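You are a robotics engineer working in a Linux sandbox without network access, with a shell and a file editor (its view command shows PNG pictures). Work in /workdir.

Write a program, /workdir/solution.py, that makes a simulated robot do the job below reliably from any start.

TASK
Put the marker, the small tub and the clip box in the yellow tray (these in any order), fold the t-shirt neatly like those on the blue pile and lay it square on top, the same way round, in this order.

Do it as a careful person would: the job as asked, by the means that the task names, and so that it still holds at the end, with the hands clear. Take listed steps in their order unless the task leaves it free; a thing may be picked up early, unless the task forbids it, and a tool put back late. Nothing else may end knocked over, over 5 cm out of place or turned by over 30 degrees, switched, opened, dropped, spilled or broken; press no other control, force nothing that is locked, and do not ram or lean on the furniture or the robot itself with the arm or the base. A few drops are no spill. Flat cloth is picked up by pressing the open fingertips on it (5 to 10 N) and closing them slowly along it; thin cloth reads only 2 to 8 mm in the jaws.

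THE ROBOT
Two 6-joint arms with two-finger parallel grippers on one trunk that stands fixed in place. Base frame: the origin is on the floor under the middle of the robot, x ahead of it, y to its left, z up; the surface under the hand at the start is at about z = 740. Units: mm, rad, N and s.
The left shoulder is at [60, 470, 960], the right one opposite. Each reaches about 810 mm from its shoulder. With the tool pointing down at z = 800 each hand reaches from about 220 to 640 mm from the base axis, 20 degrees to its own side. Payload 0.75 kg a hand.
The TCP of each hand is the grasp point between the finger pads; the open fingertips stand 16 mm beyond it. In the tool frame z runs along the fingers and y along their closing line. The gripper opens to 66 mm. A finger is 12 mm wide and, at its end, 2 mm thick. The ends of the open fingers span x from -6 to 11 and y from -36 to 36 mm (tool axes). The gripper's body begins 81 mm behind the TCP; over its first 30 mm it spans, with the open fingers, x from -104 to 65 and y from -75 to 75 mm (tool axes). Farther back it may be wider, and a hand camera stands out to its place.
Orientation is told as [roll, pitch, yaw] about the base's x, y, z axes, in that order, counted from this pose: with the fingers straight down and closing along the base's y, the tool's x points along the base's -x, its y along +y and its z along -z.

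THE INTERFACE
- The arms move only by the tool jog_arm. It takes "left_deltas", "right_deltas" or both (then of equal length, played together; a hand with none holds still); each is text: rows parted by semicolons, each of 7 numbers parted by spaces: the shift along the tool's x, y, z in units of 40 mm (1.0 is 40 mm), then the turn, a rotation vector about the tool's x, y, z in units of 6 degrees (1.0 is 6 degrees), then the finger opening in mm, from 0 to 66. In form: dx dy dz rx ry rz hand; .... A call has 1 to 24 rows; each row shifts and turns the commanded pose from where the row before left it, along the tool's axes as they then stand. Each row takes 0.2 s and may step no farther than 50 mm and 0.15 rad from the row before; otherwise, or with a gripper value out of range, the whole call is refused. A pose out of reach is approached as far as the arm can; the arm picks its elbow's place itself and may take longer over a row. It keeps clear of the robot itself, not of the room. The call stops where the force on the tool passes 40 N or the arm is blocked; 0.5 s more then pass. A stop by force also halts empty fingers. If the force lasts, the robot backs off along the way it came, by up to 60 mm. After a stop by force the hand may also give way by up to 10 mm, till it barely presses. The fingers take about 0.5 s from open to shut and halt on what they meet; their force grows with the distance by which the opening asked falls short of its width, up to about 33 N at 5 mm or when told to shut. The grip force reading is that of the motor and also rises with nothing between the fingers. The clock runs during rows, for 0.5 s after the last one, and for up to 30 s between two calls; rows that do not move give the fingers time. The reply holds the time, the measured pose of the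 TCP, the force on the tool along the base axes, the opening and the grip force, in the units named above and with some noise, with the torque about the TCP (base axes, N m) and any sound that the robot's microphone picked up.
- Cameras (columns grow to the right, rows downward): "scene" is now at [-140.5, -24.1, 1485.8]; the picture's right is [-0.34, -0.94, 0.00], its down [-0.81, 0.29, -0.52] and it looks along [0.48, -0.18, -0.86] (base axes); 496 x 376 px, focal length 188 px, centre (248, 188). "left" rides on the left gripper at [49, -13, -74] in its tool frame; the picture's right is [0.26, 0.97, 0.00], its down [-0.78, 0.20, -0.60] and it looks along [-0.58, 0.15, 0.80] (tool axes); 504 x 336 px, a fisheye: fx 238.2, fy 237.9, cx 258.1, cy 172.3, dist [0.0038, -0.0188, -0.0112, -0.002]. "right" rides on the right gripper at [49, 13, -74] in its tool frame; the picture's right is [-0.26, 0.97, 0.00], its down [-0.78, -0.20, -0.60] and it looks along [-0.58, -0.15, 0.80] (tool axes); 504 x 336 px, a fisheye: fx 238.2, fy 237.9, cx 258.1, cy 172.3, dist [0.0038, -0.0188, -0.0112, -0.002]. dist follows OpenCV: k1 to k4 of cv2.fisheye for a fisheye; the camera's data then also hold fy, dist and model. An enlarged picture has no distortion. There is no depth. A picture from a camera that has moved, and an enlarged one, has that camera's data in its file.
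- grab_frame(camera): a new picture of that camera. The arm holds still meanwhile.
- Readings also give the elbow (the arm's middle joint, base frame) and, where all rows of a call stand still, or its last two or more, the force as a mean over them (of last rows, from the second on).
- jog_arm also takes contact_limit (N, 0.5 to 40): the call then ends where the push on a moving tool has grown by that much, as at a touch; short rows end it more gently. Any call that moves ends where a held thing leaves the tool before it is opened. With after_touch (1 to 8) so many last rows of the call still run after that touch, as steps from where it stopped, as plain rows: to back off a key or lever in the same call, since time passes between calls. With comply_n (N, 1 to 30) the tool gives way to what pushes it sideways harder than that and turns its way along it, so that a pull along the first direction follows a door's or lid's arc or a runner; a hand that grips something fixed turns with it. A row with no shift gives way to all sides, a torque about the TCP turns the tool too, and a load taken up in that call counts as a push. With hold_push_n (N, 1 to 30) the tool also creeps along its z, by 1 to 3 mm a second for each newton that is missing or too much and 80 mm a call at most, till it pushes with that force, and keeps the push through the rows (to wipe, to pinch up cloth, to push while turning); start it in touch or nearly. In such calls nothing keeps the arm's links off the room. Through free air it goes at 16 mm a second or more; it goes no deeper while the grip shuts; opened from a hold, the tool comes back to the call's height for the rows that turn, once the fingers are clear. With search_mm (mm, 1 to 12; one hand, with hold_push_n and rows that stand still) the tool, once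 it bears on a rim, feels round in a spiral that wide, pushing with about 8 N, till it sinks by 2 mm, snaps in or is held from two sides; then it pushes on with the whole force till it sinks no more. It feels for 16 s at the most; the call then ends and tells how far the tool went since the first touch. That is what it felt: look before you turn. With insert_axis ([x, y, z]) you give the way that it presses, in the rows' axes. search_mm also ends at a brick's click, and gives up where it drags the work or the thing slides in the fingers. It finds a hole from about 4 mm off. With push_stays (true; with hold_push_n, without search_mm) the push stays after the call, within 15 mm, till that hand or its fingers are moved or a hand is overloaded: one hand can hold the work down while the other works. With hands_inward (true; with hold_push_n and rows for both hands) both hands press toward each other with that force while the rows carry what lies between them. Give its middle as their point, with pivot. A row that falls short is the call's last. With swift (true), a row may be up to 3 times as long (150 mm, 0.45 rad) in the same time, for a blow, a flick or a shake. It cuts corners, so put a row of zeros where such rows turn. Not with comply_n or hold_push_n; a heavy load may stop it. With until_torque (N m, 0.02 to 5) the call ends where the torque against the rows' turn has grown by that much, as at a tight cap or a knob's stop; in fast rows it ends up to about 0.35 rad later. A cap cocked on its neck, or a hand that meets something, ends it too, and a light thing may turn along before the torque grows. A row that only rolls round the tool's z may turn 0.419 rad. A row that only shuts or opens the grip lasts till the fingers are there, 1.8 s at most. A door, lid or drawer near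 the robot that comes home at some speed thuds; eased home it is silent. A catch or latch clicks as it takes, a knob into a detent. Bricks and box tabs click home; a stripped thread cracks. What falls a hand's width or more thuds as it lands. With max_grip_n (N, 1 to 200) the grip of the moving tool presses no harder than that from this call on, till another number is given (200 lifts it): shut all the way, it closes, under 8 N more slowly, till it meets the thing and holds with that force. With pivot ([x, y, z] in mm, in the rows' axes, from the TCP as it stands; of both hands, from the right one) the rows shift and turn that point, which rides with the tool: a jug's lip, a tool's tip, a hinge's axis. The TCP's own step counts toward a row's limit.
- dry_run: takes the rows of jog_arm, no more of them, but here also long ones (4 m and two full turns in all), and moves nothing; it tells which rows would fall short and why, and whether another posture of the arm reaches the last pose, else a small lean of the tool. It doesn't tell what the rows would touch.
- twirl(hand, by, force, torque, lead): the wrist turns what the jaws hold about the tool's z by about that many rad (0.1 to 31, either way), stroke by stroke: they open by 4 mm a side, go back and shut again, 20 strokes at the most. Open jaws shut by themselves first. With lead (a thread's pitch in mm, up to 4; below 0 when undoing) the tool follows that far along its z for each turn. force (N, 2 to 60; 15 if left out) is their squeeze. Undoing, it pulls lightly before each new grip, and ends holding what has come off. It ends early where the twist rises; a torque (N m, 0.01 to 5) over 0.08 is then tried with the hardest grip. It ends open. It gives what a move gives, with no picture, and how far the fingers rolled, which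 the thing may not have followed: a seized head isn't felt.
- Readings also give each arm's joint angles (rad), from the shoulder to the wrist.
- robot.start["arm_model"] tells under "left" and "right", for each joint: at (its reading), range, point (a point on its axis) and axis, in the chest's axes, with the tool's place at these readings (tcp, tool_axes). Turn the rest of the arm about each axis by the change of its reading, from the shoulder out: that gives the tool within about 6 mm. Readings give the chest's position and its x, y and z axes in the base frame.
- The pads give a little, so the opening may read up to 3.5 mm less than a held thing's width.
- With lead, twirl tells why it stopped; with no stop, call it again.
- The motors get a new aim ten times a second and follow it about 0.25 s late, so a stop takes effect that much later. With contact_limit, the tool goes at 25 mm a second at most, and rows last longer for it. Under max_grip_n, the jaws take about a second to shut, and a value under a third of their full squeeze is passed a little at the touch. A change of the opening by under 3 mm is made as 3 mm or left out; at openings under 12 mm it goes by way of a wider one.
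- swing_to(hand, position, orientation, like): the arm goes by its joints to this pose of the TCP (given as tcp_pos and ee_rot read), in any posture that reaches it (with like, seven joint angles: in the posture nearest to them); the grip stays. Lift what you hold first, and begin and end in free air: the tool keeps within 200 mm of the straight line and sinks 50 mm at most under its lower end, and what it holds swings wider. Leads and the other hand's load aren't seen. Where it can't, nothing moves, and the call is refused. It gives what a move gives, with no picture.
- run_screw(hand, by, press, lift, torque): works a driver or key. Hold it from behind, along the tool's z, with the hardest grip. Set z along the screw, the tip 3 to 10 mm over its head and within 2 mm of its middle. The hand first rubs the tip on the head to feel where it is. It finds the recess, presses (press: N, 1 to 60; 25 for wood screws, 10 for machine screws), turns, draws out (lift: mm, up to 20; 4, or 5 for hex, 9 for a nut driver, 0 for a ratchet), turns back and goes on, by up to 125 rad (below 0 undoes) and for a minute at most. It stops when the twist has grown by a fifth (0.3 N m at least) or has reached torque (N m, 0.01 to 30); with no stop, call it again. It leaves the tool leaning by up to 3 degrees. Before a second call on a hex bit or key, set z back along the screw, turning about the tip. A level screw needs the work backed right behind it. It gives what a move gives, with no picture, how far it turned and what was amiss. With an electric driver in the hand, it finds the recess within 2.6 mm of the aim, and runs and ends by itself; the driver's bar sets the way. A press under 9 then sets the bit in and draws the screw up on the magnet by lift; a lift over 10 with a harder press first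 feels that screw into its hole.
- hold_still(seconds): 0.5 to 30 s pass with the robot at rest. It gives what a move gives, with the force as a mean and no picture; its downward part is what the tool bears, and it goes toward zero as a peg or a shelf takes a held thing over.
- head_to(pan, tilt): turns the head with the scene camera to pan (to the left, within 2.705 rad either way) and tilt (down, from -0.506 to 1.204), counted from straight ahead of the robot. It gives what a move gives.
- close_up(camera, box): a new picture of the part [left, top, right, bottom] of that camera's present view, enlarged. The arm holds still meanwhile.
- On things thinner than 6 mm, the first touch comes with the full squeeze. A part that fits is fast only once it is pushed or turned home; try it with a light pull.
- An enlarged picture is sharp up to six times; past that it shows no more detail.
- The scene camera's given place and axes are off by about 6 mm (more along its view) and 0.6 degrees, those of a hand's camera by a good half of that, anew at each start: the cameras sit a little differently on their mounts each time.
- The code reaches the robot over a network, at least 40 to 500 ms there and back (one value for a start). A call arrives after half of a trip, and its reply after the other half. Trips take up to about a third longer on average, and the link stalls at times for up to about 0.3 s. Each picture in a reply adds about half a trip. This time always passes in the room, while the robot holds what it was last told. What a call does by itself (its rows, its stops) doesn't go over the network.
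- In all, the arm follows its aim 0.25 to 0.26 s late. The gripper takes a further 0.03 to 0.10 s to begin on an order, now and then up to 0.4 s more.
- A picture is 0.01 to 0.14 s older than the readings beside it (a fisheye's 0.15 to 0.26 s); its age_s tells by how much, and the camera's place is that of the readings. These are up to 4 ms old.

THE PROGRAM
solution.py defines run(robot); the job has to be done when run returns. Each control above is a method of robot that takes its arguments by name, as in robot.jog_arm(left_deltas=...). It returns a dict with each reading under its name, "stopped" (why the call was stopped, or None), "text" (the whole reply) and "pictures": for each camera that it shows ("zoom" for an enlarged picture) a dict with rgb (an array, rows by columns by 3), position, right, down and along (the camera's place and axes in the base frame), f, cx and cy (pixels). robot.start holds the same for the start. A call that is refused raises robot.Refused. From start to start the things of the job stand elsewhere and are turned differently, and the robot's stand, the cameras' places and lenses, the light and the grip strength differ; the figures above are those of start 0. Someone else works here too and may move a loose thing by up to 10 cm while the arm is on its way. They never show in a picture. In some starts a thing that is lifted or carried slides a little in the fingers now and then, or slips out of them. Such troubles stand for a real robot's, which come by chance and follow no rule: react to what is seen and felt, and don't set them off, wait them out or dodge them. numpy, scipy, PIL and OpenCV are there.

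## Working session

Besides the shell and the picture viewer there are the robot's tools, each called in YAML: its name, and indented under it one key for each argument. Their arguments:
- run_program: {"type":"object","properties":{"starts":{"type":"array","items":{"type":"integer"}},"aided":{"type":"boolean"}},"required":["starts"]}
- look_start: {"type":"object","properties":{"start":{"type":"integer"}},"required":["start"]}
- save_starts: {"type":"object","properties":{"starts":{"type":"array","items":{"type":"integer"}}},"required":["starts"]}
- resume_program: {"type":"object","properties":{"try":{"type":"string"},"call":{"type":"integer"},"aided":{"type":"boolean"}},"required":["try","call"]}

Start 0 reads:
t: 0.0
left_tcp_pos: [354.1, 222.8, 1072.1]
left_ee_rot: [0.007, 0.009, 0.0]
left_force: [0.3, -0.2, -0.2]
left_ft_torque: [-0.01, 0.01, -0.01]
left_gripper_width: 65.9
left_finger_force: 0.0
left_joint angles: [0.698, 0.093, 0.0, 1.415, 0.0, 1.644, 0.698]
left_elbow: [127.1, 414.0, 1253.0]
right_tcp_pos: [329.2, -130.4, 1048.8]
right_ee_rot: [-0.01, 0.008, 0.0]
right_force: [-0.4, 0.4, 0.1]
right_ft_torque: [-0.02, -0.01, -0.04]
right_gripper_width: 65.9
right_finger_force: 0.0
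right_joint angles: [0.901, 0.265, 0.0, 1.255, 0.0, 1.634, 0.899]
right_elbow: [144.9, -363.2, 1234.0]
chest position: [-0.1, -0.1, 960.1]
chest axes: [[1.0, 0.0, 0.0], [0.0, 1.0, 0.0], [0.0, 0.0, 1.0]]
head pan, tilt: [-0.347, 1.03]
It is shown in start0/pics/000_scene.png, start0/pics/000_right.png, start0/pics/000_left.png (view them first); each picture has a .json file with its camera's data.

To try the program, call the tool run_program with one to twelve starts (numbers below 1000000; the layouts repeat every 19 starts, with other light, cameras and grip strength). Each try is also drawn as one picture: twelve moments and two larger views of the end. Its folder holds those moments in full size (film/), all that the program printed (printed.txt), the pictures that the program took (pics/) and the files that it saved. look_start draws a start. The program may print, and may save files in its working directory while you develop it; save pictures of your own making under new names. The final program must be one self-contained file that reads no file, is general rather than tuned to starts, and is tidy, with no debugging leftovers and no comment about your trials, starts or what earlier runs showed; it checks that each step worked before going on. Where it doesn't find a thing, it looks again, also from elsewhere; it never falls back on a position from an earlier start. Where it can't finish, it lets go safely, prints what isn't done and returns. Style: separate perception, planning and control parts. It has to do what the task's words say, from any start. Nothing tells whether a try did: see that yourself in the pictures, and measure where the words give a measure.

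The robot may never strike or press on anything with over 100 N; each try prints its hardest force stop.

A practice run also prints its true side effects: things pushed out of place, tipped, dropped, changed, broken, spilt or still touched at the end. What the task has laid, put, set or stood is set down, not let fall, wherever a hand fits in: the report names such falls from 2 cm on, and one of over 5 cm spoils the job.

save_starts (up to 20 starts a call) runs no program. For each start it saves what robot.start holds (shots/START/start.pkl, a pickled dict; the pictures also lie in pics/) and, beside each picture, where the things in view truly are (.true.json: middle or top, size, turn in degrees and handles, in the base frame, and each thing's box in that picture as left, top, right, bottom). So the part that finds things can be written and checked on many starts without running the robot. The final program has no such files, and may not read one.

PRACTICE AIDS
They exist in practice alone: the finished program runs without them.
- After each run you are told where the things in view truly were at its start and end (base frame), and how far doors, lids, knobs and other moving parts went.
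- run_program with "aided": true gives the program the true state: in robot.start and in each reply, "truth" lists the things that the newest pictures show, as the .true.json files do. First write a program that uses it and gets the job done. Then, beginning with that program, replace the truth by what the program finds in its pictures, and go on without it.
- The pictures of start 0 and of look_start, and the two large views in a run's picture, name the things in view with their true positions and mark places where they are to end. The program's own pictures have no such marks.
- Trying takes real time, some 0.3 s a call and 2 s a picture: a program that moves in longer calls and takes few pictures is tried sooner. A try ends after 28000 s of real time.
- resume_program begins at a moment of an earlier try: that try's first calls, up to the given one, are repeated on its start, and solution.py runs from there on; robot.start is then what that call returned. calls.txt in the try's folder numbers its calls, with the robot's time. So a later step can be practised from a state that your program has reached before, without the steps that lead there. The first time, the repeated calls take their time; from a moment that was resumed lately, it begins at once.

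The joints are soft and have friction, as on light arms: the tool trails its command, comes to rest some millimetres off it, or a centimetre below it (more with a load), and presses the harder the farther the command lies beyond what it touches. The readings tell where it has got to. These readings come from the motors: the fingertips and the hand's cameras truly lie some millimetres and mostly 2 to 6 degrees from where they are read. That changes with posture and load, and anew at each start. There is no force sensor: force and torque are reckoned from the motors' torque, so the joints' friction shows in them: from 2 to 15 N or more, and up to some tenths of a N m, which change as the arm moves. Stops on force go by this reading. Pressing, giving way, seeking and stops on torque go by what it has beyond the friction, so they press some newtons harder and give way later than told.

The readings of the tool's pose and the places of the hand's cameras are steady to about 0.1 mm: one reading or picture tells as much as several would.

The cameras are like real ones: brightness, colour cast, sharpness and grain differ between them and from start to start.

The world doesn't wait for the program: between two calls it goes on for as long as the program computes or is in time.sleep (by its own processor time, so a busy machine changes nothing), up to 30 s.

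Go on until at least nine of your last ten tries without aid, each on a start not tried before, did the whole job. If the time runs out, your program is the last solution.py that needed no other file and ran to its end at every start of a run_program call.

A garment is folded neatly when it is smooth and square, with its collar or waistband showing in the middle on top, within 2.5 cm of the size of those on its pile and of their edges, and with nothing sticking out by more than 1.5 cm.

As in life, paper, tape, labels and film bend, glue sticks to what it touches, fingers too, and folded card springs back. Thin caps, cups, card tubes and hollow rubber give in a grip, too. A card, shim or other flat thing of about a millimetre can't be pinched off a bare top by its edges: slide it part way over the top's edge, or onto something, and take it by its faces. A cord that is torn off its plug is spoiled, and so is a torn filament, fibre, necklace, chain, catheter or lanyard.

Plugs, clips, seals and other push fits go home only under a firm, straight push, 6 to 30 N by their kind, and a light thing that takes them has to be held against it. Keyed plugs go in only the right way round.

```bash
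cd /workdir; ls -laR . | head -50; cat start0/pics/*.json; nproc; free -g; python3 -c "import cv2, numpy, scipy, sys; print(cv2.__version__, numpy.__version__, scipy.__version__, sys.version)"; pip list 2>/dev/null
```

```text
.:
total 16
drwxr-xr-x  4 agent agent 4096 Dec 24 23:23 .
drwxr-xr-x 22 root  root  4096 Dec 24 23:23 ..
drwxr-xr-x  2 agent agent 4096 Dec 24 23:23 pics
drwxr-xr-x  3 agent agent 4096 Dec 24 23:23 start0

./pics:
total 8
drwxr-xr-x 2 agent agent 4096 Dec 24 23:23 .
drwxr-xr-x 4 agent agent 4096 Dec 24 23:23 ..

./start0:
total 12
drwxr-xr-x 3 agent agent 4096 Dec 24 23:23 .
drwxr-xr-x 4 agent agent 4096 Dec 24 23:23 ..
drwxr-xr-x 2 agent agent 4096 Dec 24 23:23 pics

./start0/pics:
total 716
drwxr-xr-x 2 agent agent   4096 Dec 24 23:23 .
drwxr-xr-x 3 agent agent   4096 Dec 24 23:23 ..
-rw-r--r-- 1 agent agent    270 Jan  1  1970 000_left.json
-rw-r--r-- 1 agent agent 232940 Jan  1  1970 000_left.png
-rw-r--r-- 1 agent agent    275 Jan  1  1970 000_right.json
-rw-r--r-- 1 agent agent 209494 Jan  1  1970 000_right.png
-rw-r--r-- 1 agent agent    195 Jan  1  1970 000_scene.json
-rw-r--r-- 1 agent agent 263549 Jan  1  1970 000_scene.png
{"position": [307.0, 211.2, 1147.3], "right": [-0.2551, 0.9668, 0.0101], "down": [0.7813, 0.2, 0.5912], "along": [0.5697, 0.1587, -0.8064], "f": 238.2, "cx": 258.1, "cy": 172.3, "fy": 237.9, "dist": [0.0038, -0.0188, -0.0112, -0.002], "model": "fisheye", "age_s": 0.214}{"position": [280.3, -117.1, 1122.8], "right": [0.2551, 0.9668, -0.0118], "down": [0.7813, -0.199, 0.5917], "along": [0.5697, -0.1602, -0.8061], "f": 238.2, "cx": 258.1, "cy": 172.3, "fy": 237.9, "dist": [0.0038, -0.0188, -0.0112, -0.002], "model": "fisheye", "age_s": 0.173}{"position": [-140.5, -24.1, 1485.8], "right": [-0.3408, -0.9402, 0.0], "down":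 [-0.8057, 0.292, -0.5153], "along": [0.4845, -0.1756, -0.857], "f": 188.3, "cx": 248.0, "cy": 188.0, "age_s": 0.13}2
               total        used        free      shared  buff/cache   available
Mem:               3           0           3           0           0           3
Swap:              0           0           0
4.12.0 2.3.5 1.16.1 3.13.15 (main, Aug  5 2026, 12:25:43) [GCC 15.3.0]
```

View /workdir/start0/pics/000_scene.png

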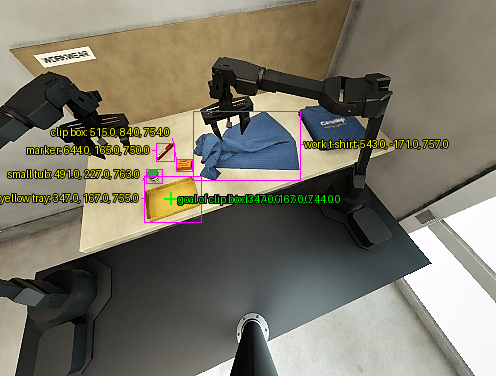

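View /workdir/start0/pics/000_right.png

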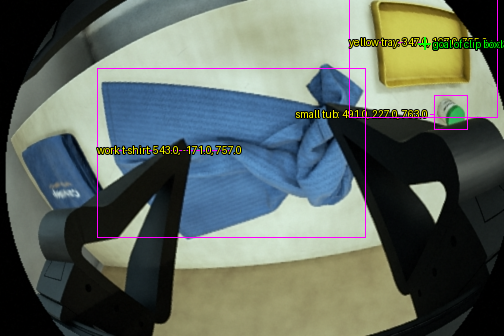

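View /workdir/start0/pics/000_left.png

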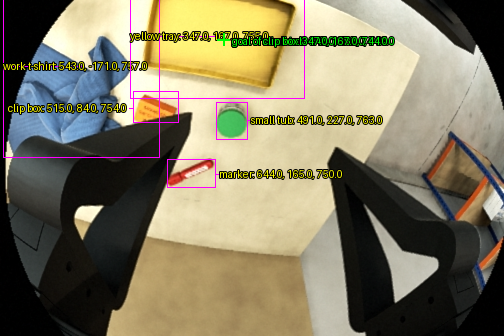

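save_starts:
  starts: [0,1,2,3,4,5,6,7,8,9,10,11,12,13,14,15,16,17,18]

```text
shots/0: start.pkl, pics/000_scene.true.json, pics/000_right.true.json, pics/000_left.true.json
shots/1: start.pkl, pics/000_scene.true.json, pics/000_right.true.json, pics/000_left.true.json
shots/2: start.pkl, pics/000_scene.true.json, pics/000_right.true.json, pics/000_left.true.json
shots/3: start.pkl, pics/000_scene.true.json, pics/000_right.true.json, pics/000_left.true.json
shots/4: start.pkl, pics/000_scene.true.json, pics/000_right.true.json, pics/000_left.true.json
shots/5: start.pkl, pics/000_scene.true.json, pics/000_right.true.json, pics/000_left.true.json
shots/6: start.pkl, pics/000_scene.true.json, pics/000_right.true.json, pics/000_left.true.json
shots/7: start.pkl, pics/000_scene.true.json, pics/000_right.true.json, pics/000_left.true.json
shots/8: start.pkl, pics/000_scene.true.json, pics/000_right.true.json, pics/000_left.true.json
shots/9: start.pkl, pics/000_scene.true.json, pics/000_right.true.json, pics/000_left.true.json
shots/10: start.pkl, pics/000_scene.true.json, pics/000_right.true.json, pics/000_left.true.json
shots/11: start.pkl, pics/000_scene.true.json, pics/000_right.true.json, pics/000_left.true.json
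shots/12: start.pkl, pics/000_scene.true.json, pics/000_right.true.json, pics/000_left.true.json
shots/13: start.pkl, pics/000_scene.true.json, pics/000_right.true.json, pics/000_left.true.json
shots/14: start.pkl, pics/000_scene.true.json, pics/000_right.true.json, pics/000_left.true.json
shots/15: start.pkl, pics/000_scene.true.json, pics/000_right.true.json, pics/000_left.true.json
shots/16: start.pkl, pics/000_scene.true.json, pics/000_right.true.json, pics/000_left.true.json
shots/17: start.pkl, pics/000_scene.true.json, pics/000_right.true.json, pics/000_left.true.json
shots/18: start.pkl, pics/000_scene.true.json, pics/000_right.true.json, pics/000_left.true.json
```

look_start:
  start: 1

```text
t: 0.0
left_tcp_pos: [305.0, 737.0, 983.3]
left_ee_rot: [-0.024, 0.026, 0.0]
left_force: [0.1, -0.2, 0.1]
left_ft_torque: [0.0, -0.02, 0.02]
left_gripper_width: 66.0
left_finger_force: 0.1
left_joint angles: [-0.826, 0.063, 0.0, 1.752, -0.003, 1.361, -0.826]
left_elbow: [112.9, 527.9, 1256.0]
right_tcp_pos: [329.9, -128.7, 998.6]
right_ee_rot: [-0.009, 0.005, 0.0]
right_force: [-0.1, 0.2, 0.4]
right_ft_torque: [0.02, -0.01, -0.01]
right_gripper_width: 66.0
right_finger_force: 0.0
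right_joint angles: [0.902, 0.278, 0.0, 1.407, 0.0, 1.47, 0.901]
right_elbow: [146.0, -361.0, 1232.0]
chest position: [0.2, 0.3, 959.9]
chest axes: [[1.0, 0.0, 0.0], [0.0, 1.0, 0.0], [0.0, 0.0, 1.0]]
head pan, tilt: [-0.414, 0.979]
pictures: runs/002_start1/pics/000_scene.png, runs/002_start1/pics/000_right.png, runs/002_start1/pics/000_left.png
```

```bash
cd /workdir; ls shots/0 shots/0/pics; cat shots/0/pics/000_scene.true.json; echo; python3 -c "
import pickle
d=pickle.load(open('shots/0/start.pkl','rb'))
for k,v in d.items():
    if k=='pictures':
        for c,p in v.items(): print(c,{a:(b if a!='rgb' else b.shape) for a,b in p.items()})
    else: print(k,repr(v))
"
```

```text
shots/0:
pics
start.pkl

shots/0/pics:
000_left.json
000_left.png
000_left.true.json
000_right.json
000_right.png
000_right.true.json
000_scene.json
000_scene.png
000_scene.true.json
{"time_s": 0.0, "things": [{"name": "marker", "centre": [644.0, 165.0, 750.0], "size": [120.0, 20.0, 20.0], "yaw": -50.0, "tilt": 0, "foot_top_z": [740.0, 760.0], "box": [156, 143, 174, 161]}, {"name": "yellow tray", "top": [347.0, 167.0, 744.0], "size": [210.0, 140.0], "yaw": -89.0}, {"name": "small tub", "centre": [491.0, 227.0, 763.0], "size": [52.0, 52.0, 47.0], "yaw": -79.0, "tilt": 0, "foot_top_z": [740.0, 787.0], "box": [146, 169, 162, 183]}, {"name": "clip box", "centre": [515.0, 84.0, 754.0], "size": [70.0, 45.0, 28.0], "yaw": -105.0, "tilt": 0, "foot_top_z": [740.0, 768.0], "box": [176, 159, 192, 171]}, {"name": "work t-shirt", "centre": [543.0, -171.0, 757.0], "corners": [[378.0, -31.0, 749.0], [291.0, -436.0, 742.0], [769.0, -450.0, 742.0], [664.0, 1.0, 742.0]], "top_z": 820.0, "own_corners": [[769.0, -450.0, 742.0], [291.0, -436.0, 742.0], [457.0, 14.0, 743.0], [637.0, -1.0, 741.0]], "lies_open":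 0.49, "neck": [566.0, -48.0, 776.0], "box": [193, 111, 300, 180]}, {"name": "yellow tray", "centre": [347.0, 167.0, 755.0], "size": [220.0, 150.0, 30.0], "yaw": -89.0, "tilt": 0, "foot_top_z": [740.0, 770.0], "box": [144, 176, 201, 222]}]}
stopped None
text 't: 0.0\nleft_tcp_pos: [354.1, 222.8, 1072.1]\nleft_ee_rot: [0.007, 0.009, 0.0]\nleft_force: [0.3, -0.2, -0.2]\nleft_ft_torque: [-0.01, 0.01, -0.01]\nleft_gripper_width: 65.9\nleft_finger_force: 0.0\nleft_joint angles: [0.698, 0.093, 0.0, 1.415, 0.0, 1.644, 0.698]\nleft_elbow: [127.1, 414.0, 1253.0]\nright_tcp_pos: [329.2, -130.4, 1048.8]\nright_ee_rot: [-0.01, 0.008, 0.0]\nright_force: [-0.4, 0.4, 0.1]\nright_ft_torque: [-0.02, -0.01, -0.04]\nright_gripper_width: 65.9\nright_finger_force: 0.0\nright_joint angles: [0.901, 0.265, 0.0, 1.255, 0.0, 1.634, 0.899]\nright_elbow: [144.9, -363.2, 1234.0]\nchest position: [-0.1, -0.1, 960.1]\nchest axes: [[1.0, 0.0, 0.0], [0.0, 1.0, 0.0], [0.0, 0.0, 1.0]]\nhead pan, tilt: [-0.347, 1.03]'
t 0.0
left_tcp_pos [354.1, 222.8, 1072.1]
left_ee_rot [0.007, 0.009, 0.0]
left_force [0.3, -0.2, -0.2]
left_ft_torque [-0.01, 0.01, -0.01]
left_gripper_width 65.9
left_finger_force 0.0
left_joint angles [0.698, 0.093, 0.0, 1.415, 0.0, 1.644, 0.698]
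left_elbow [127.1, 414.0, 1253.0]
right_tcp_pos [329.2, -130.4, 1048.8]
right_ee_rot [-0.01, 0.008, 0.0]
right_force [-0.4, 0.4, 0.1]
right_ft_torque [-0.02, -0.01, -0.04]
right_gripper_width 65.9
right_finger_force 0.0
right_joint angles [0.901, 0.265, 0.0, 1.255, 0.0, 1.634, 0.899]
right_elbow [144.9, -363.2, 1234.0]
chest position [-0.1, -0.1, 960.1]
chest axes [[1.0, 0.0, 0.0], [0.0, 1.0, 0.0], [0.0, 0.0, 1.0]]
head pan, tilt [-0.347, 1.03]
scene {'position': array([-140.5,  -24.1, 1485.8]), 'right': array([-0.3408, -0.9402,  0.    ]), 'down': array([-0.8057,  0.292 , -0.5153]), 'along': array([ 0.4845, -0.1756, -0.857 ]), 'f': 188.3, 'cx': 248.0, 'cy': 188.0, 'age_s': 0.13, 'rgb': (376, 496, 3)}
right {'position': array([ 280.3, -117.1, 1122.8]), 'right': array([ 0.2551,  0.9668, -0.0118]), 'down': array([ 0.7813, -0.199 ,  0.5917]), 'along': array([ 0.5697, -0.1602, -0.8061]), 'f': 238.2, 'cx': 258.1, 'cy': 172.3, 'fy': 237.9, 'dist': array([ 0.0038, -0.0188, -0.0112, -0.002 ]), 'model': 'fisheye', 'age_s': 0.173, 'rgb': (336, 504, 3)}
left {'position': array([ 307. ,  211.2, 1147.3]), 'right': array([-0.2551,  0.9668,  0.0101]), 'down': array([0.7813, 0.2   , 0.5912]), 'along': array([ 0.5697,  0.1587, -0.8064]), 'f': 238.2, 'cx': 258.1, 'cy': 172.3, 'fy': 237.9, 'dist': array([ 0.0038, -0.0188, -0.0112, -0.002 ]), 'model': 'fisheye', 'age_s': 0.214, 'rgb': (336, 504, 3)}
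arm_model {'left': {'at': [0.699, 0.09285, 0.0, 1.41616, -0.00017, 1.64462, 0.69743], 'range': [[-3.05433, 3.05433], [-1.81514, 1.22173], [0.0, 0.0], [0.03491, 3.10669], [-3.05433, 3.05433], [-1.8326, 2.19911], [-3.05433, 3.05433]], 'point': [[60.0, 470.0, -48.1], [60.0, 470.0, 0.0], [60.0, 470.0, 0.0], [126.7, 413.9, 293.2], [279.5, 285.5, 305.5], [355.9, 221.3, 311.7], [354.9, 222.1, 207.0]], 'axis': [[0.0, 0.0, -1.0], [0.6434, 0.7655, 0.0], [0.0, 0.0, 0.0], [0.6434, 0.7655, 0.0], [-0.764, 0.6422, -0.0617], [0.6434, 0.7655, 0.0002], [0.0091, -0.0078, 0.9999]], 'slides': [False, False, False, False, False, False, False], 'tcp': [354.2, 222.8, 112.0], 'tool_axes': [[-1.0, 0.0008, 0.0083], [0.0008, 1.0, 0.0078], [-0.0083, 0.0078, -0.9999]]}, 'right': {'at': [0.90076, 0.26616, 0.0, 1.25542, 0.00052, 1.63345, 0.89902], 'range': [[-3.05433, 3.05433], [-1.81514, 1.22173], [0.0, 0.0], [0.03491, 3.10669], [-3.05433, 3.05433], [-1.8326, 2.19911], [-3.05433, 3.05433]], 'point': [[60.0, -470.0, -48.0], [60.0, -470.0, 0.0], [60.0, -470.0, 0.0], [144.7, -363.1, 273.8], [268.8, -206.6, 283.6], [330.8, -128.3, 288.5], [329.9, -129.4, 183.8]], 'axis': [[0.0, 0.0, 1.0], [-0.7838, 0.6211, 0.0], [0.0, 0.0, 0.0], [-0.7838, 0.6211, 0.0], [0.6203, 0.7828, 0.0492], [-0.7838, 0.621, 0.0005], [-0.0087, -0.0102, -0.9999]], 'slides': [False, False, False, False, False, False, False], 'tcp': [329.1, -130.3, 88.8], 'tool_axes': [[-1.0, -0.0008, 0.008], [-0.0009, 0.9999, -0.0102], [-0.008, -0.0102, -0.9999]]}}
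```

```bash
cd /workdir; mkdir -p tmp; python3 -c "
import cv2,numpy as np
for g in range(0,19,6):
    ims=[]
    for i in range(g,g+6):
        if i<19:
            im=cv2.imread(f'shots/{i}/pics/000_scene.png')[30:270,60:440]
            im=cv2.resize(im,None,fx=2,fy=2,interpolation=cv2.INTER_CUBIC)
            cv2.putText(im,str(i),(10,30),0,1,(0,0,255),2)
        else: im=np.zeros_like(ims[0])
        ims.append(im)
    cv2.imwrite(f'tmp/m{g}.png',np.vstack([np.hstack(ims[k:k+2]) for k in (0,2,4)]))
"
```

```text
(no output)
```

View /workdir/tmp/m0.png

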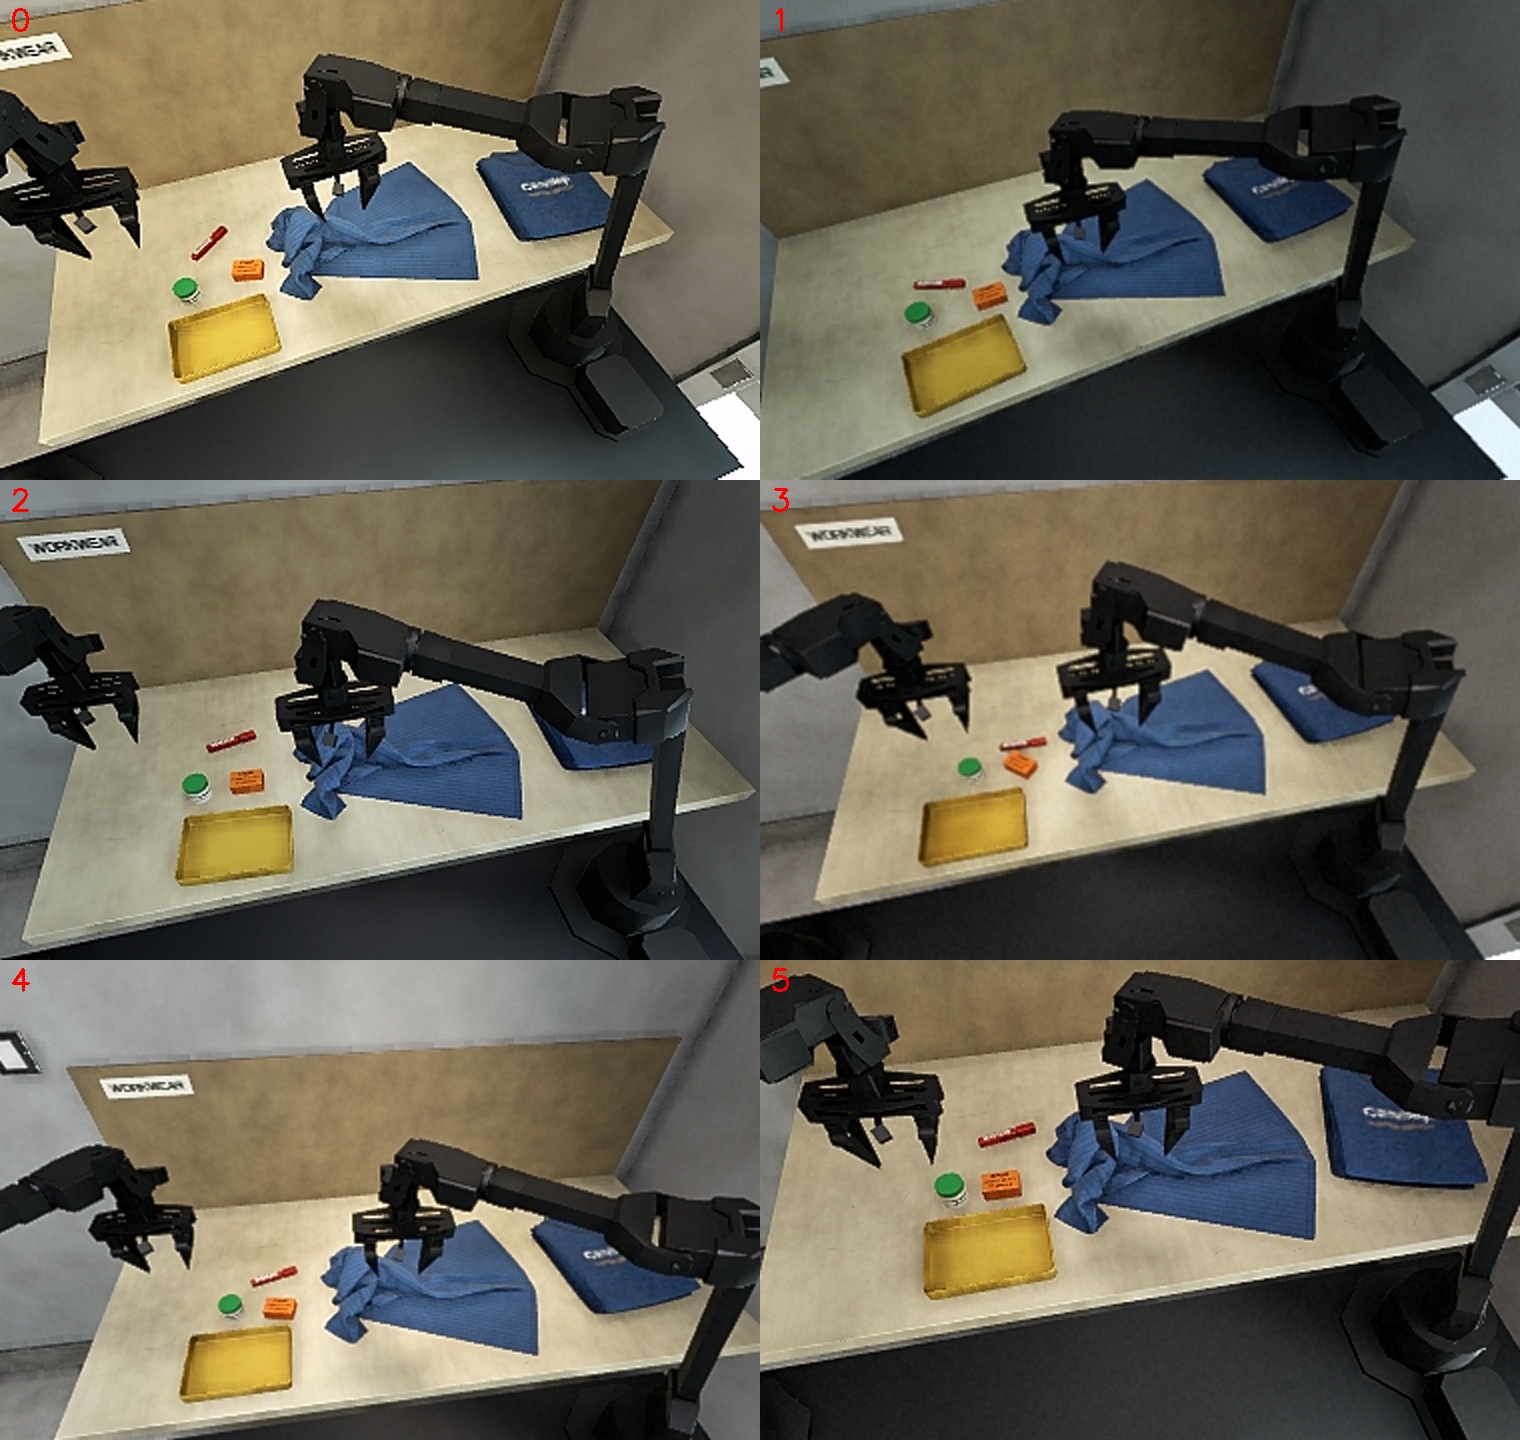

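View /workdir/tmp/m6.png

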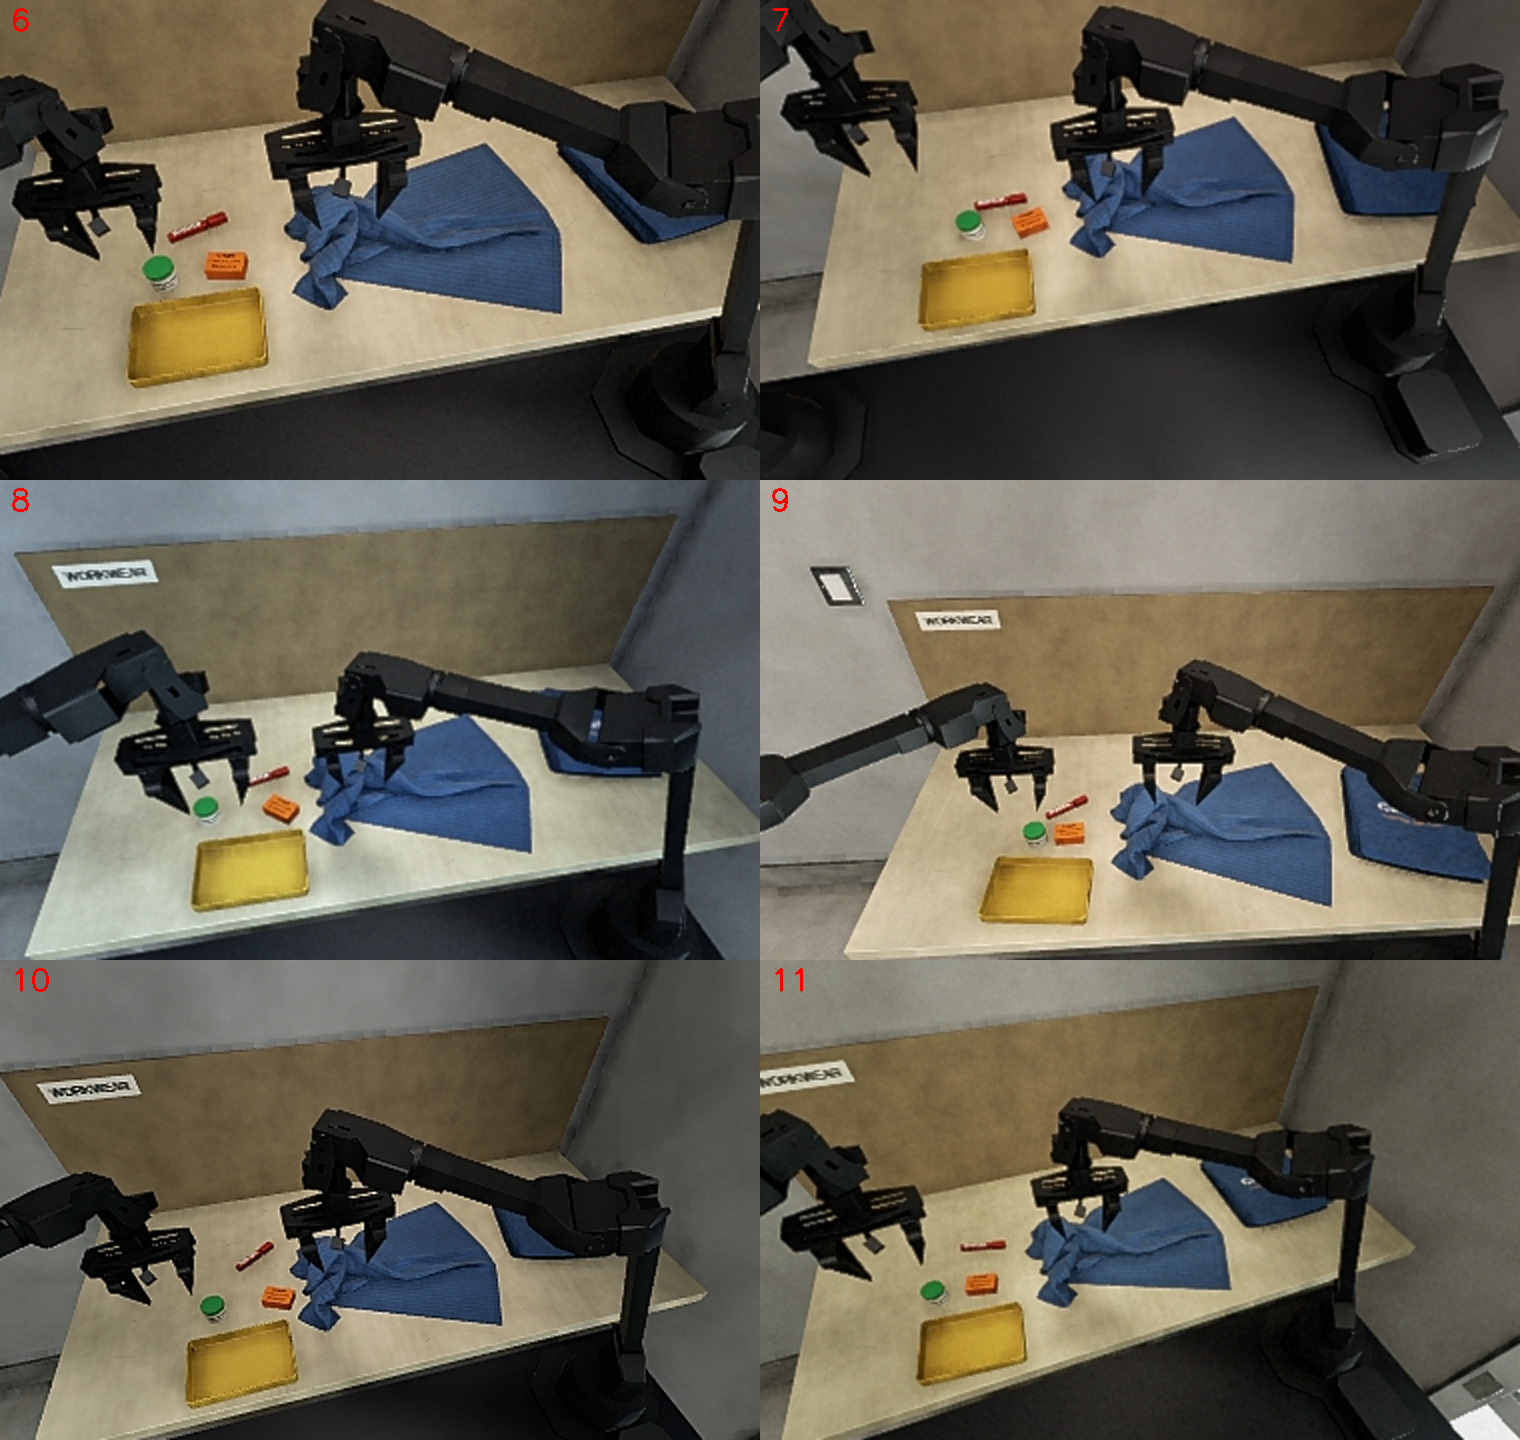

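View /workdir/tmp/m12.png

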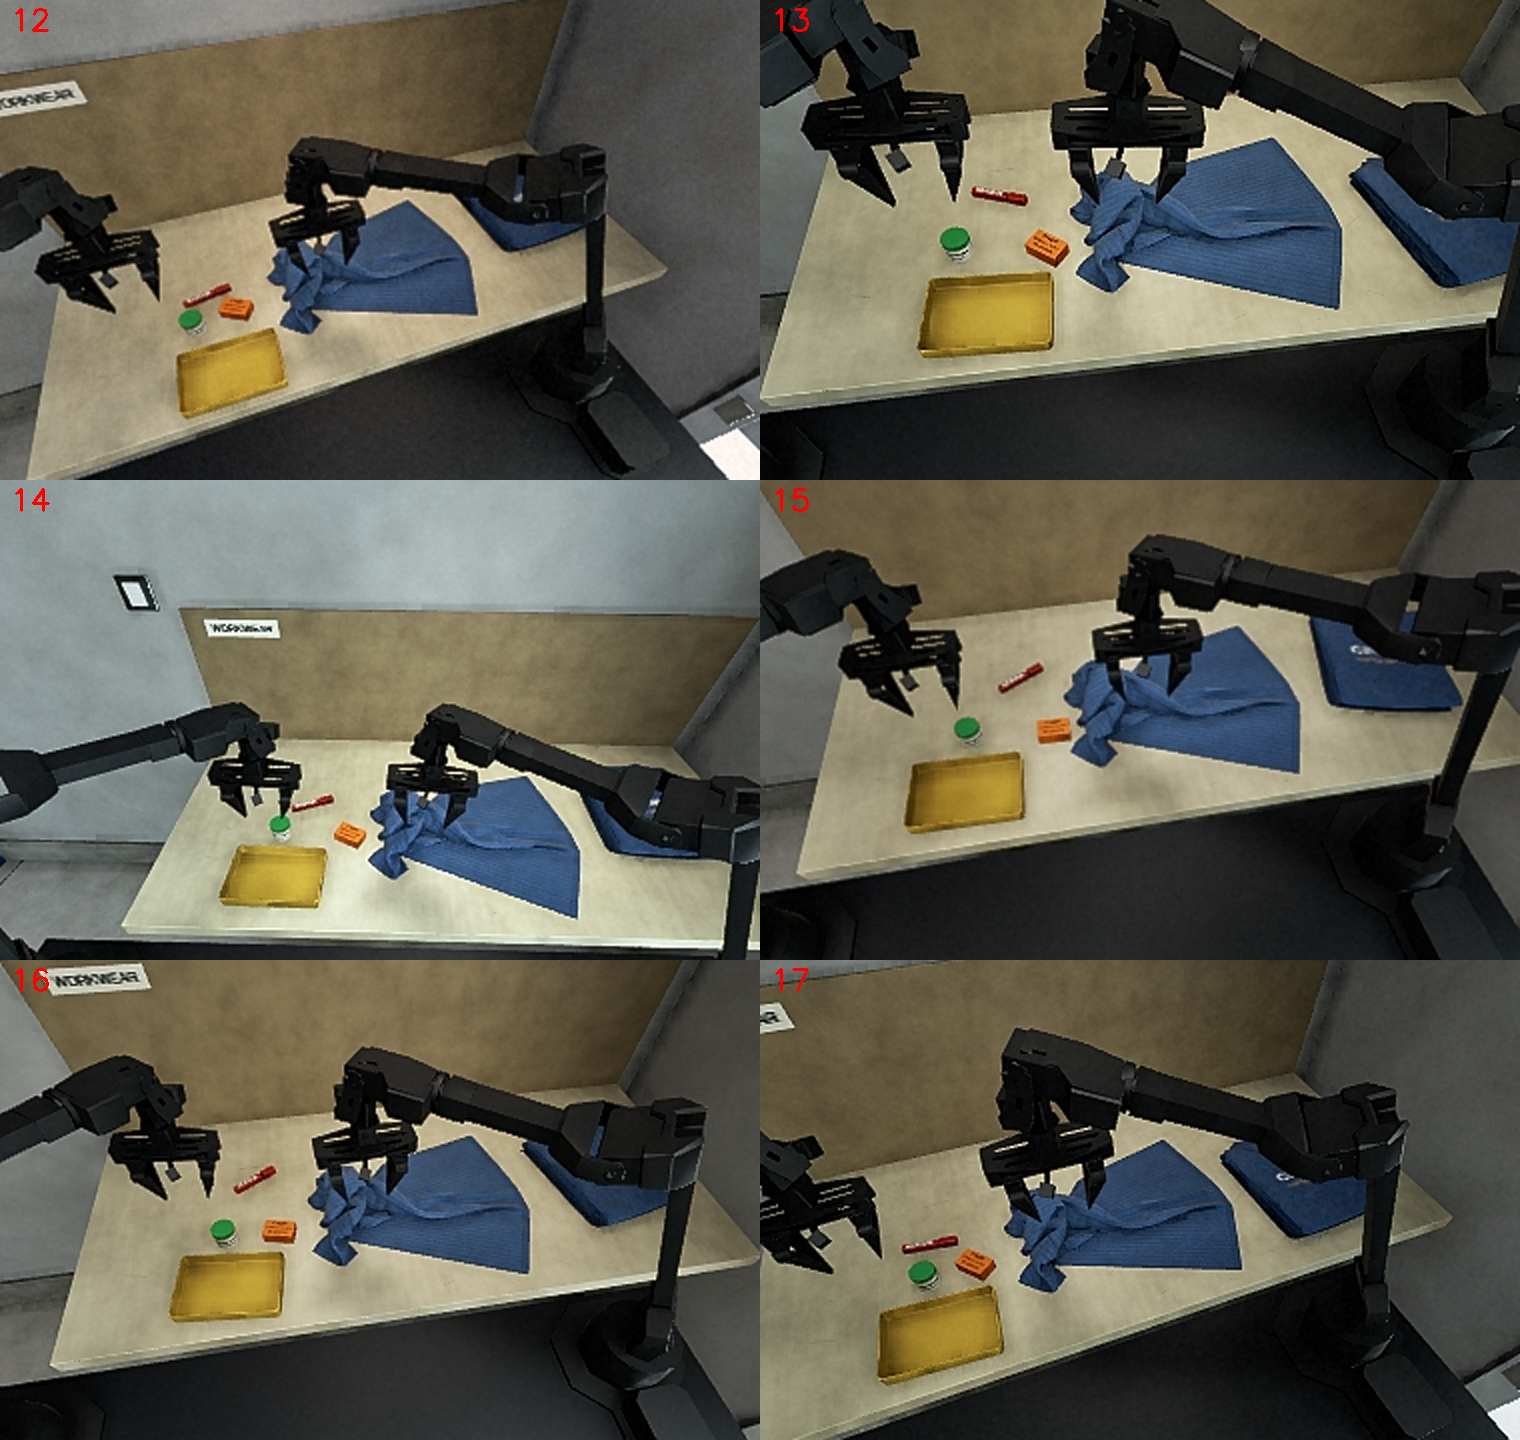

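```bash
cd /workdir; python3 -c "
import json,pickle
for i in range(19):
    seen={}
    for c in ('scene','left','right'):
        for t in json.load(open(f'shots/{i}/pics/000_{c}.true.json'))['things']:
            if 'centre' in t: seen[t['name']]=t
    d=pickle.load(open(f'shots/{i}/start.pkl','rb'))
    print(i,d['left_tcp_pos'],d['right_tcp_pos'],d['head pan, tilt'],d['pictures']['scene']['f'])
    for n,t in sorted(seen.items()):
        if 'shirt' in n: print('   ',n,t['centre'],'own',[list(map(int,p)) for p in t['own_corners']],t['lies_open'],t['neck'],t['top_z'])
        else: print('   ',n,t['centre'],t['size'],t['yaw'])
"
```

```text
0 [354.1, 222.8, 1072.1] [329.2, -130.4, 1048.8] [-0.347, 1.03] 188.3
    clip box [515.0, 84.0, 754.0] [70.0, 45.0, 28.0] -105.0
    marker [644.0, 165.0, 750.0] [120.0, 20.0, 20.0] -50.0
    small tub [491.0, 227.0, 763.0] [52.0, 52.0, 47.0] -79.0
    work t-shirt [543.0, -171.0, 757.0] own [[769, -450, 742], [291, -436, 742], [457, 14, 743], [637, -1, 741]] 0.49 [566.0, -48.0, 776.0] 820.0
    yellow tray [347.0, 167.0, 755.0] [220.0, 150.0, 30.0] -89.0
1 [305.0, 737.0, 983.3] [329.9, -128.7, 998.6] [-0.414, 0.979] 195.1
    clip box [508.0, 70.0, 754.0] [70.0, 45.0, 28.0] -90.0
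    marker [595.0, 174.0, 750.0] [120.0, 20.0, 20.0] -111.0
    small tub [504.0, 221.0, 763.0] [52.0, 52.0, 47.0] -73.0
    work t-shirt [543.0, -171.0, 757.0] own [[769, -450, 742], [291, -436, 742], [457, 14, 743], [637, -1, 741]] 0.49 [566.0, -48.0, 776.0] 820.0
    yellow tray [355.0, 155.0, 755.0] [220.0, 150.0, 30.0] -85.0
2 [450.2, 300.6, 998.9] [283.9, -59.3, 1045.0] [-0.213, 0.92] 208.9
    clip box [518.0, 136.0, 754.0] [70.0, 45.0, 28.0] -93.0
    marker [660.0, 170.0, 750.0] [120.0, 20.0, 20.0] -77.0
    small tub [513.0, 242.0, 763.0] [52.0, 52.0, 47.0] -73.0
    work t-shirt [543.0, -171.0, 757.0] own [[769, -450, 742], [291, -436, 742], [457, 14, 743], [637, -1, 741]] 0.49 [566.0, -48.0, 776.0] 820.0
    yellow tray [356.0, 161.0, 755.0] [220.0, 150.0, 30.0] -94.0
3 [367.2, 200.7, 1031.5] [277.9, -83.5, 1074.4] [-0.222, 0.983] 190.7
    clip box [497.0, 126.0, 754.0] [70.0, 45.0, 28.0] -131.0
    marker [569.0, 117.0, 750.0] [120.0, 20.0, 20.0] -92.0
    small tub [494.0, 239.0, 763.0] [52.0, 52.0, 47.0] -80.0
    work t-shirt [543.0, -171.0, 757.0] own [[769, -450, 742], [291, -436, 742], [457, 14, 743], [637, -1, 741]] 0.49 [566.0, -48.0, 776.0] 820.0
    yellow tray [346.0, 233.0, 755.0] [220.0, 150.0, 30.0] -90.0
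4 [417.5, 282.0, 1011.6] [330.4, -127.6, 1036.7] [-0.145, 0.833] 200.4
    clip box [497.0, 127.0, 754.0] [70.0, 45.0, 28.0] -101.0
    marker [609.0, 145.0, 750.0] [120.0, 20.0, 20.0] -73.0
    small tub [504.0, 238.0, 763.0] [52.0, 52.0, 47.0] -73.0
    work t-shirt [543.0, -171.0, 757.0] own [[769, -449, 742], [292, -436, 742], [457, 14, 743], [637, 0, 741]] 0.49 [566.0, -48.0, 776.0] 820.0
    yellow tray [362.0, 210.0, 755.0] [220.0, 150.0, 30.0] -90.0
5 [369.7, 194.3, 1008.8] [335.3, -113.4, 996.2] [-0.19, 1.047] 241.9
    clip box [518.0, 118.0, 754.0] [70.0, 45.0, 28.0] -90.0
    marker [654.0, 100.0, 750.0] [120.0, 20.0, 20.0] -79.0
    small tub [512.0, 208.0, 763.0] [52.0, 52.0, 47.0] -58.0
    work t-shirt [543.0, -171.0, 757.0] own [[769, -450, 742], [291, -436, 742], [457, 14, 743], [637, -1, 741]] 0.49 [566.0, -48.0, 776.0] 820.0
    yellow tray [372.0, 147.0, 755.0] [220.0, 150.0, 30.0] -89.0
6 [356.6, 218.8, 1002.2] [281.6, -70.2, 1080.9] [-0.208, 0.99] 254.5
    clip box [510.0, 139.0, 754.0] [70.0, 45.0, 28.0] -102.0
    marker [624.0, 192.0, 750.0] [120.0, 20.0, 20.0] -71.0
    small tub [505.0, 253.0, 763.0] [52.0, 52.0, 47.0] -78.0
    work t-shirt [543.0, -171.0, 757.0] own [[769, -450, 742], [291, -436, 742], [457, 14, 743], [637, -1, 741]] 0.49 [566.0, -48.0, 776.0] 820.0
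    yellow tray [365.0, 190.0, 755.0] [220.0, 150.0, 30.0] -90.0
7 [385.3, 249.2, 1050.6] [282.7, -64.9, 1040.4] [-0.18, 1.101] 207.1
    clip box [497.0, 105.0, 754.0] [70.0, 45.0, 28.0] -74.0
    marker [575.0, 169.0, 750.0] [120.0, 20.0, 20.0] -88.0
    small tub [502.0, 232.0, 763.0] [52.0, 52.0, 47.0] -48.0
    work t-shirt [543.0, -171.0, 757.0] own [[769, -450, 742], [291, -436, 742], [457, 14, 743], [637, -1, 741]] 0.49 [566.0, -48.0, 776.0] 820.0
    yellow tray [344.0, 221.0, 755.0] [220.0, 150.0, 30.0] -91.0
8 [260.1, 128.5, 1080.5] [341.7, -92.0, 995.2] [-0.18, 0.86] 211.4
    clip box [497.0, 83.0, 754.0] [70.0, 45.0, 28.0] -129.0
    marker [607.0, 118.0, 750.0] [120.0, 20.0, 20.0] -75.0
    small tub [510.0, 242.0, 763.0] [52.0, 52.0, 47.0] -72.0
    work t-shirt [543.0, -171.0, 757.0] own [[769, -450, 742], [291, -436, 742], [457, 14, 743], [637, -1, 741]] 0.49 [566.0, -48.0, 776.0] 820.0
    yellow tray [351.0, 147.0, 755.0] [220.0, 150.0, 30.0] -90.0
9 [378.4, 177.3, 1003.9] [341.7, -93.5, 1040.7] [-0.047, 0.775] 199.6
    clip box [517.0, 125.0, 754.0] [70.0, 45.0, 28.0] -87.0
    marker [611.0, 139.0, 750.0] [120.0, 20.0, 20.0] -60.0
    small tub [508.0, 205.0, 763.0] [52.0, 52.0, 47.0] -96.0
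    work t-shirt [543.0, -171.0, 757.0] own [[769, -450, 742], [291, -436, 742], [457, 14, 743], [637, -1, 741]] 0.49 [566.0, -48.0, 776.0] 820.0
    yellow tray [363.0, 180.0, 755.0] [220.0, 150.0, 30.0] -95.0
10 [356.9, 217.4, 1002.0] [279.7, -76.4, 1082.1] [-0.257, 0.845] 192.5
    clip box [498.0, 64.0, 754.0] [70.0, 45.0, 28.0] -114.0
    marker [663.0, 112.0, 750.0] [120.0, 20.0, 20.0] -53.0
    small tub [493.0, 211.0, 763.0] [52.0, 52.0, 47.0] -82.0
    work t-shirt [543.0, -171.0, 757.0] own [[769, -449, 742], [292, -436, 742], [457, 14, 743], [637, 0, 741]] 0.49 [566.0, -48.0, 776.0] 820.0
    yellow tray [344.0, 156.0, 755.0] [220.0, 150.0, 30.0] -88.0
11 [301.1, 187.9, 1089.4] [337.8, -105.3, 1031.4] [-0.349, 0.911] 186.3
    clip box [512.0, 145.0, 754.0] [70.0, 45.0, 28.0] -102.0
    marker [647.0, 130.0, 750.0] [120.0, 20.0, 20.0] -104.0
    small tub [510.0, 251.0, 763.0] [52.0, 52.0, 47.0] -66.0
    work t-shirt [543.0, -171.0, 757.0] own [[769, -449, 742], [292, -436, 742], [457, 14, 743], [637, 0, 741]] 0.49 [566.0, -48.0, 776.0] 820.0
    yellow tray [355.0, 179.0, 755.0] [220.0, 150.0, 30.0] -95.0
12 [359.2, 214.0, 1019.8] [341.0, -95.0, 1002.4] [-0.346, 0.941] 187.5
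    clip box [510.0, 115.0, 754.0] [70.0, 45.0, 28.0] -120.0
    marker [583.0, 180.0, 750.0] [120.0, 20.0, 20.0] -80.0
    small tub [494.0, 215.0, 763.0] [52.0, 52.0, 47.0] -68.0
    work t-shirt [543.0, -171.0, 757.0] own [[769, -450, 742], [291, -436, 742], [457, 14, 743], [637, -1, 741]] 0.49 [566.0, -48.0, 776.0] 820.0
    yellow tray [341.0, 148.0, 755.0] [220.0, 150.0, 30.0] -90.0
13 [307.2, 177.3, 1090.3] [282.4, -65.7, 1086.2] [-0.126, 1.0] 250.1
    clip box [493.0, 75.0, 754.0] [70.0, 45.0, 28.0] -129.0
    marker [650.0, 169.0, 750.0] [120.0, 20.0, 20.0] -111.0
    small tub [513.0, 242.0, 763.0] [52.0, 52.0, 47.0] -96.0
    work t-shirt [543.0, -171.0, 757.0] own [[769, -450, 742], [291, -436, 742], [457, 14, 743], [637, -1, 741]] 0.49 [566.0, -48.0, 776.0] 820.0
    yellow tray [356.0, 181.0, 755.0] [220.0, 150.0, 30.0] -93.0
14 [358.5, 216.1, 993.2] [344.2, -82.5, 996.6] [0.016, 0.773] 187.7
    clip box [504.0, 74.0, 754.0] [70.0, 45.0, 28.0] -117.0
    marker [619.0, 189.0, 750.0] [120.0, 20.0, 20.0] -68.0
    small tub [513.0, 254.0, 763.0] [52.0, 52.0, 47.0] -90.0
    work t-shirt [543.0, -171.0, 757.0] own [[769, -450, 742], [291, -436, 742], [457, 14, 743], [637, -1, 741]] 0.49 [566.0, -48.0, 776.0] 820.0
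    yellow tray [376.0, 238.0, 755.0] [220.0, 150.0, 30.0] -91.0
15 [362.2, 208.7, 1004.9] [335.0, -114.7, 1001.7] [-0.178, 1.037] 215.9
    clip box [488.0, 55.0, 754.0] [70.0, 45.0, 28.0] -92.0
    marker [667.0, 120.0, 750.0] [120.0, 20.0, 20.0] -59.0
    small tub [506.0, 234.0, 763.0] [52.0, 52.0, 47.0] -64.0
    work t-shirt [543.0, -171.0, 757.0] own [[769, -450, 742], [291, -436, 742], [457, 14, 743], [637, -1, 741]] 0.49 [566.0, -48.0, 776.0] 820.0
    yellow tray [363.0, 238.0, 755.0] [220.0, 150.0, 30.0] -92.0
16 [406.9, 212.5, 993.4] [343.2, -87.0, 1009.6] [-0.168, 0.993] 202.2
    clip box [495.0, 97.0, 754.0] [70.0, 45.0, 28.0] -104.0
    marker [680.0, 152.0, 750.0] [120.0, 20.0, 20.0] -58.0
    small tub [499.0, 218.0, 763.0] [52.0, 52.0, 47.0] -67.0
    work t-shirt [543.0, -171.0, 757.0] own [[769, -450, 742], [291, -436, 742], [457, 14, 743], [637, -1, 741]] 0.49 [566.0, -48.0, 776.0] 820.0
    yellow tray [363.0, 206.0, 755.0] [220.0, 150.0, 30.0] -96.0
17 [354.7, 221.9, 1019.4] [278.6, -80.2, 1084.8] [-0.36, 0.955] 211.8
    clip box [504.0, 103.0, 754.0] [70.0, 45.0, 28.0] -138.0
    marker [600.0, 191.0, 750.0] [120.0, 20.0, 20.0] -98.0
    small tub [500.0, 204.0, 763.0] [52.0, 52.0, 47.0] -85.0
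    work t-shirt [543.0, -171.0, 757.0] own [[769, -450, 742], [291, -436, 742], [457, 14, 743], [637, -1, 741]] 0.49 [566.0, -48.0, 776.0] 820.0
    yellow tray [360.0, 189.0, 755.0] [220.0, 150.0, 30.0] -93.0
18 [300.9, 744.0, 1068.7] [333.3, -119.1, 985.3] [-0.141, 0.885] 234.1
    clip box [498.0, 129.0, 754.0] [70.0, 45.0, 28.0] -105.0
    marker [638.0, 176.0, 750.0] [120.0, 20.0, 20.0] -93.0
    small tub [515.0, 228.0, 763.0] [52.0, 52.0, 47.0] -81.0
    work t-shirt [543.0, -171.0, 757.0] own [[769, -449, 742], [292, -436, 742], [457, 14, 743], [637, 0, 741]] 0.49 [566.0, -48.0, 776.0] 820.0
    yellow tray [364.0, 160.0, 755.0] [220.0, 150.0, 30.0] -82.0
```

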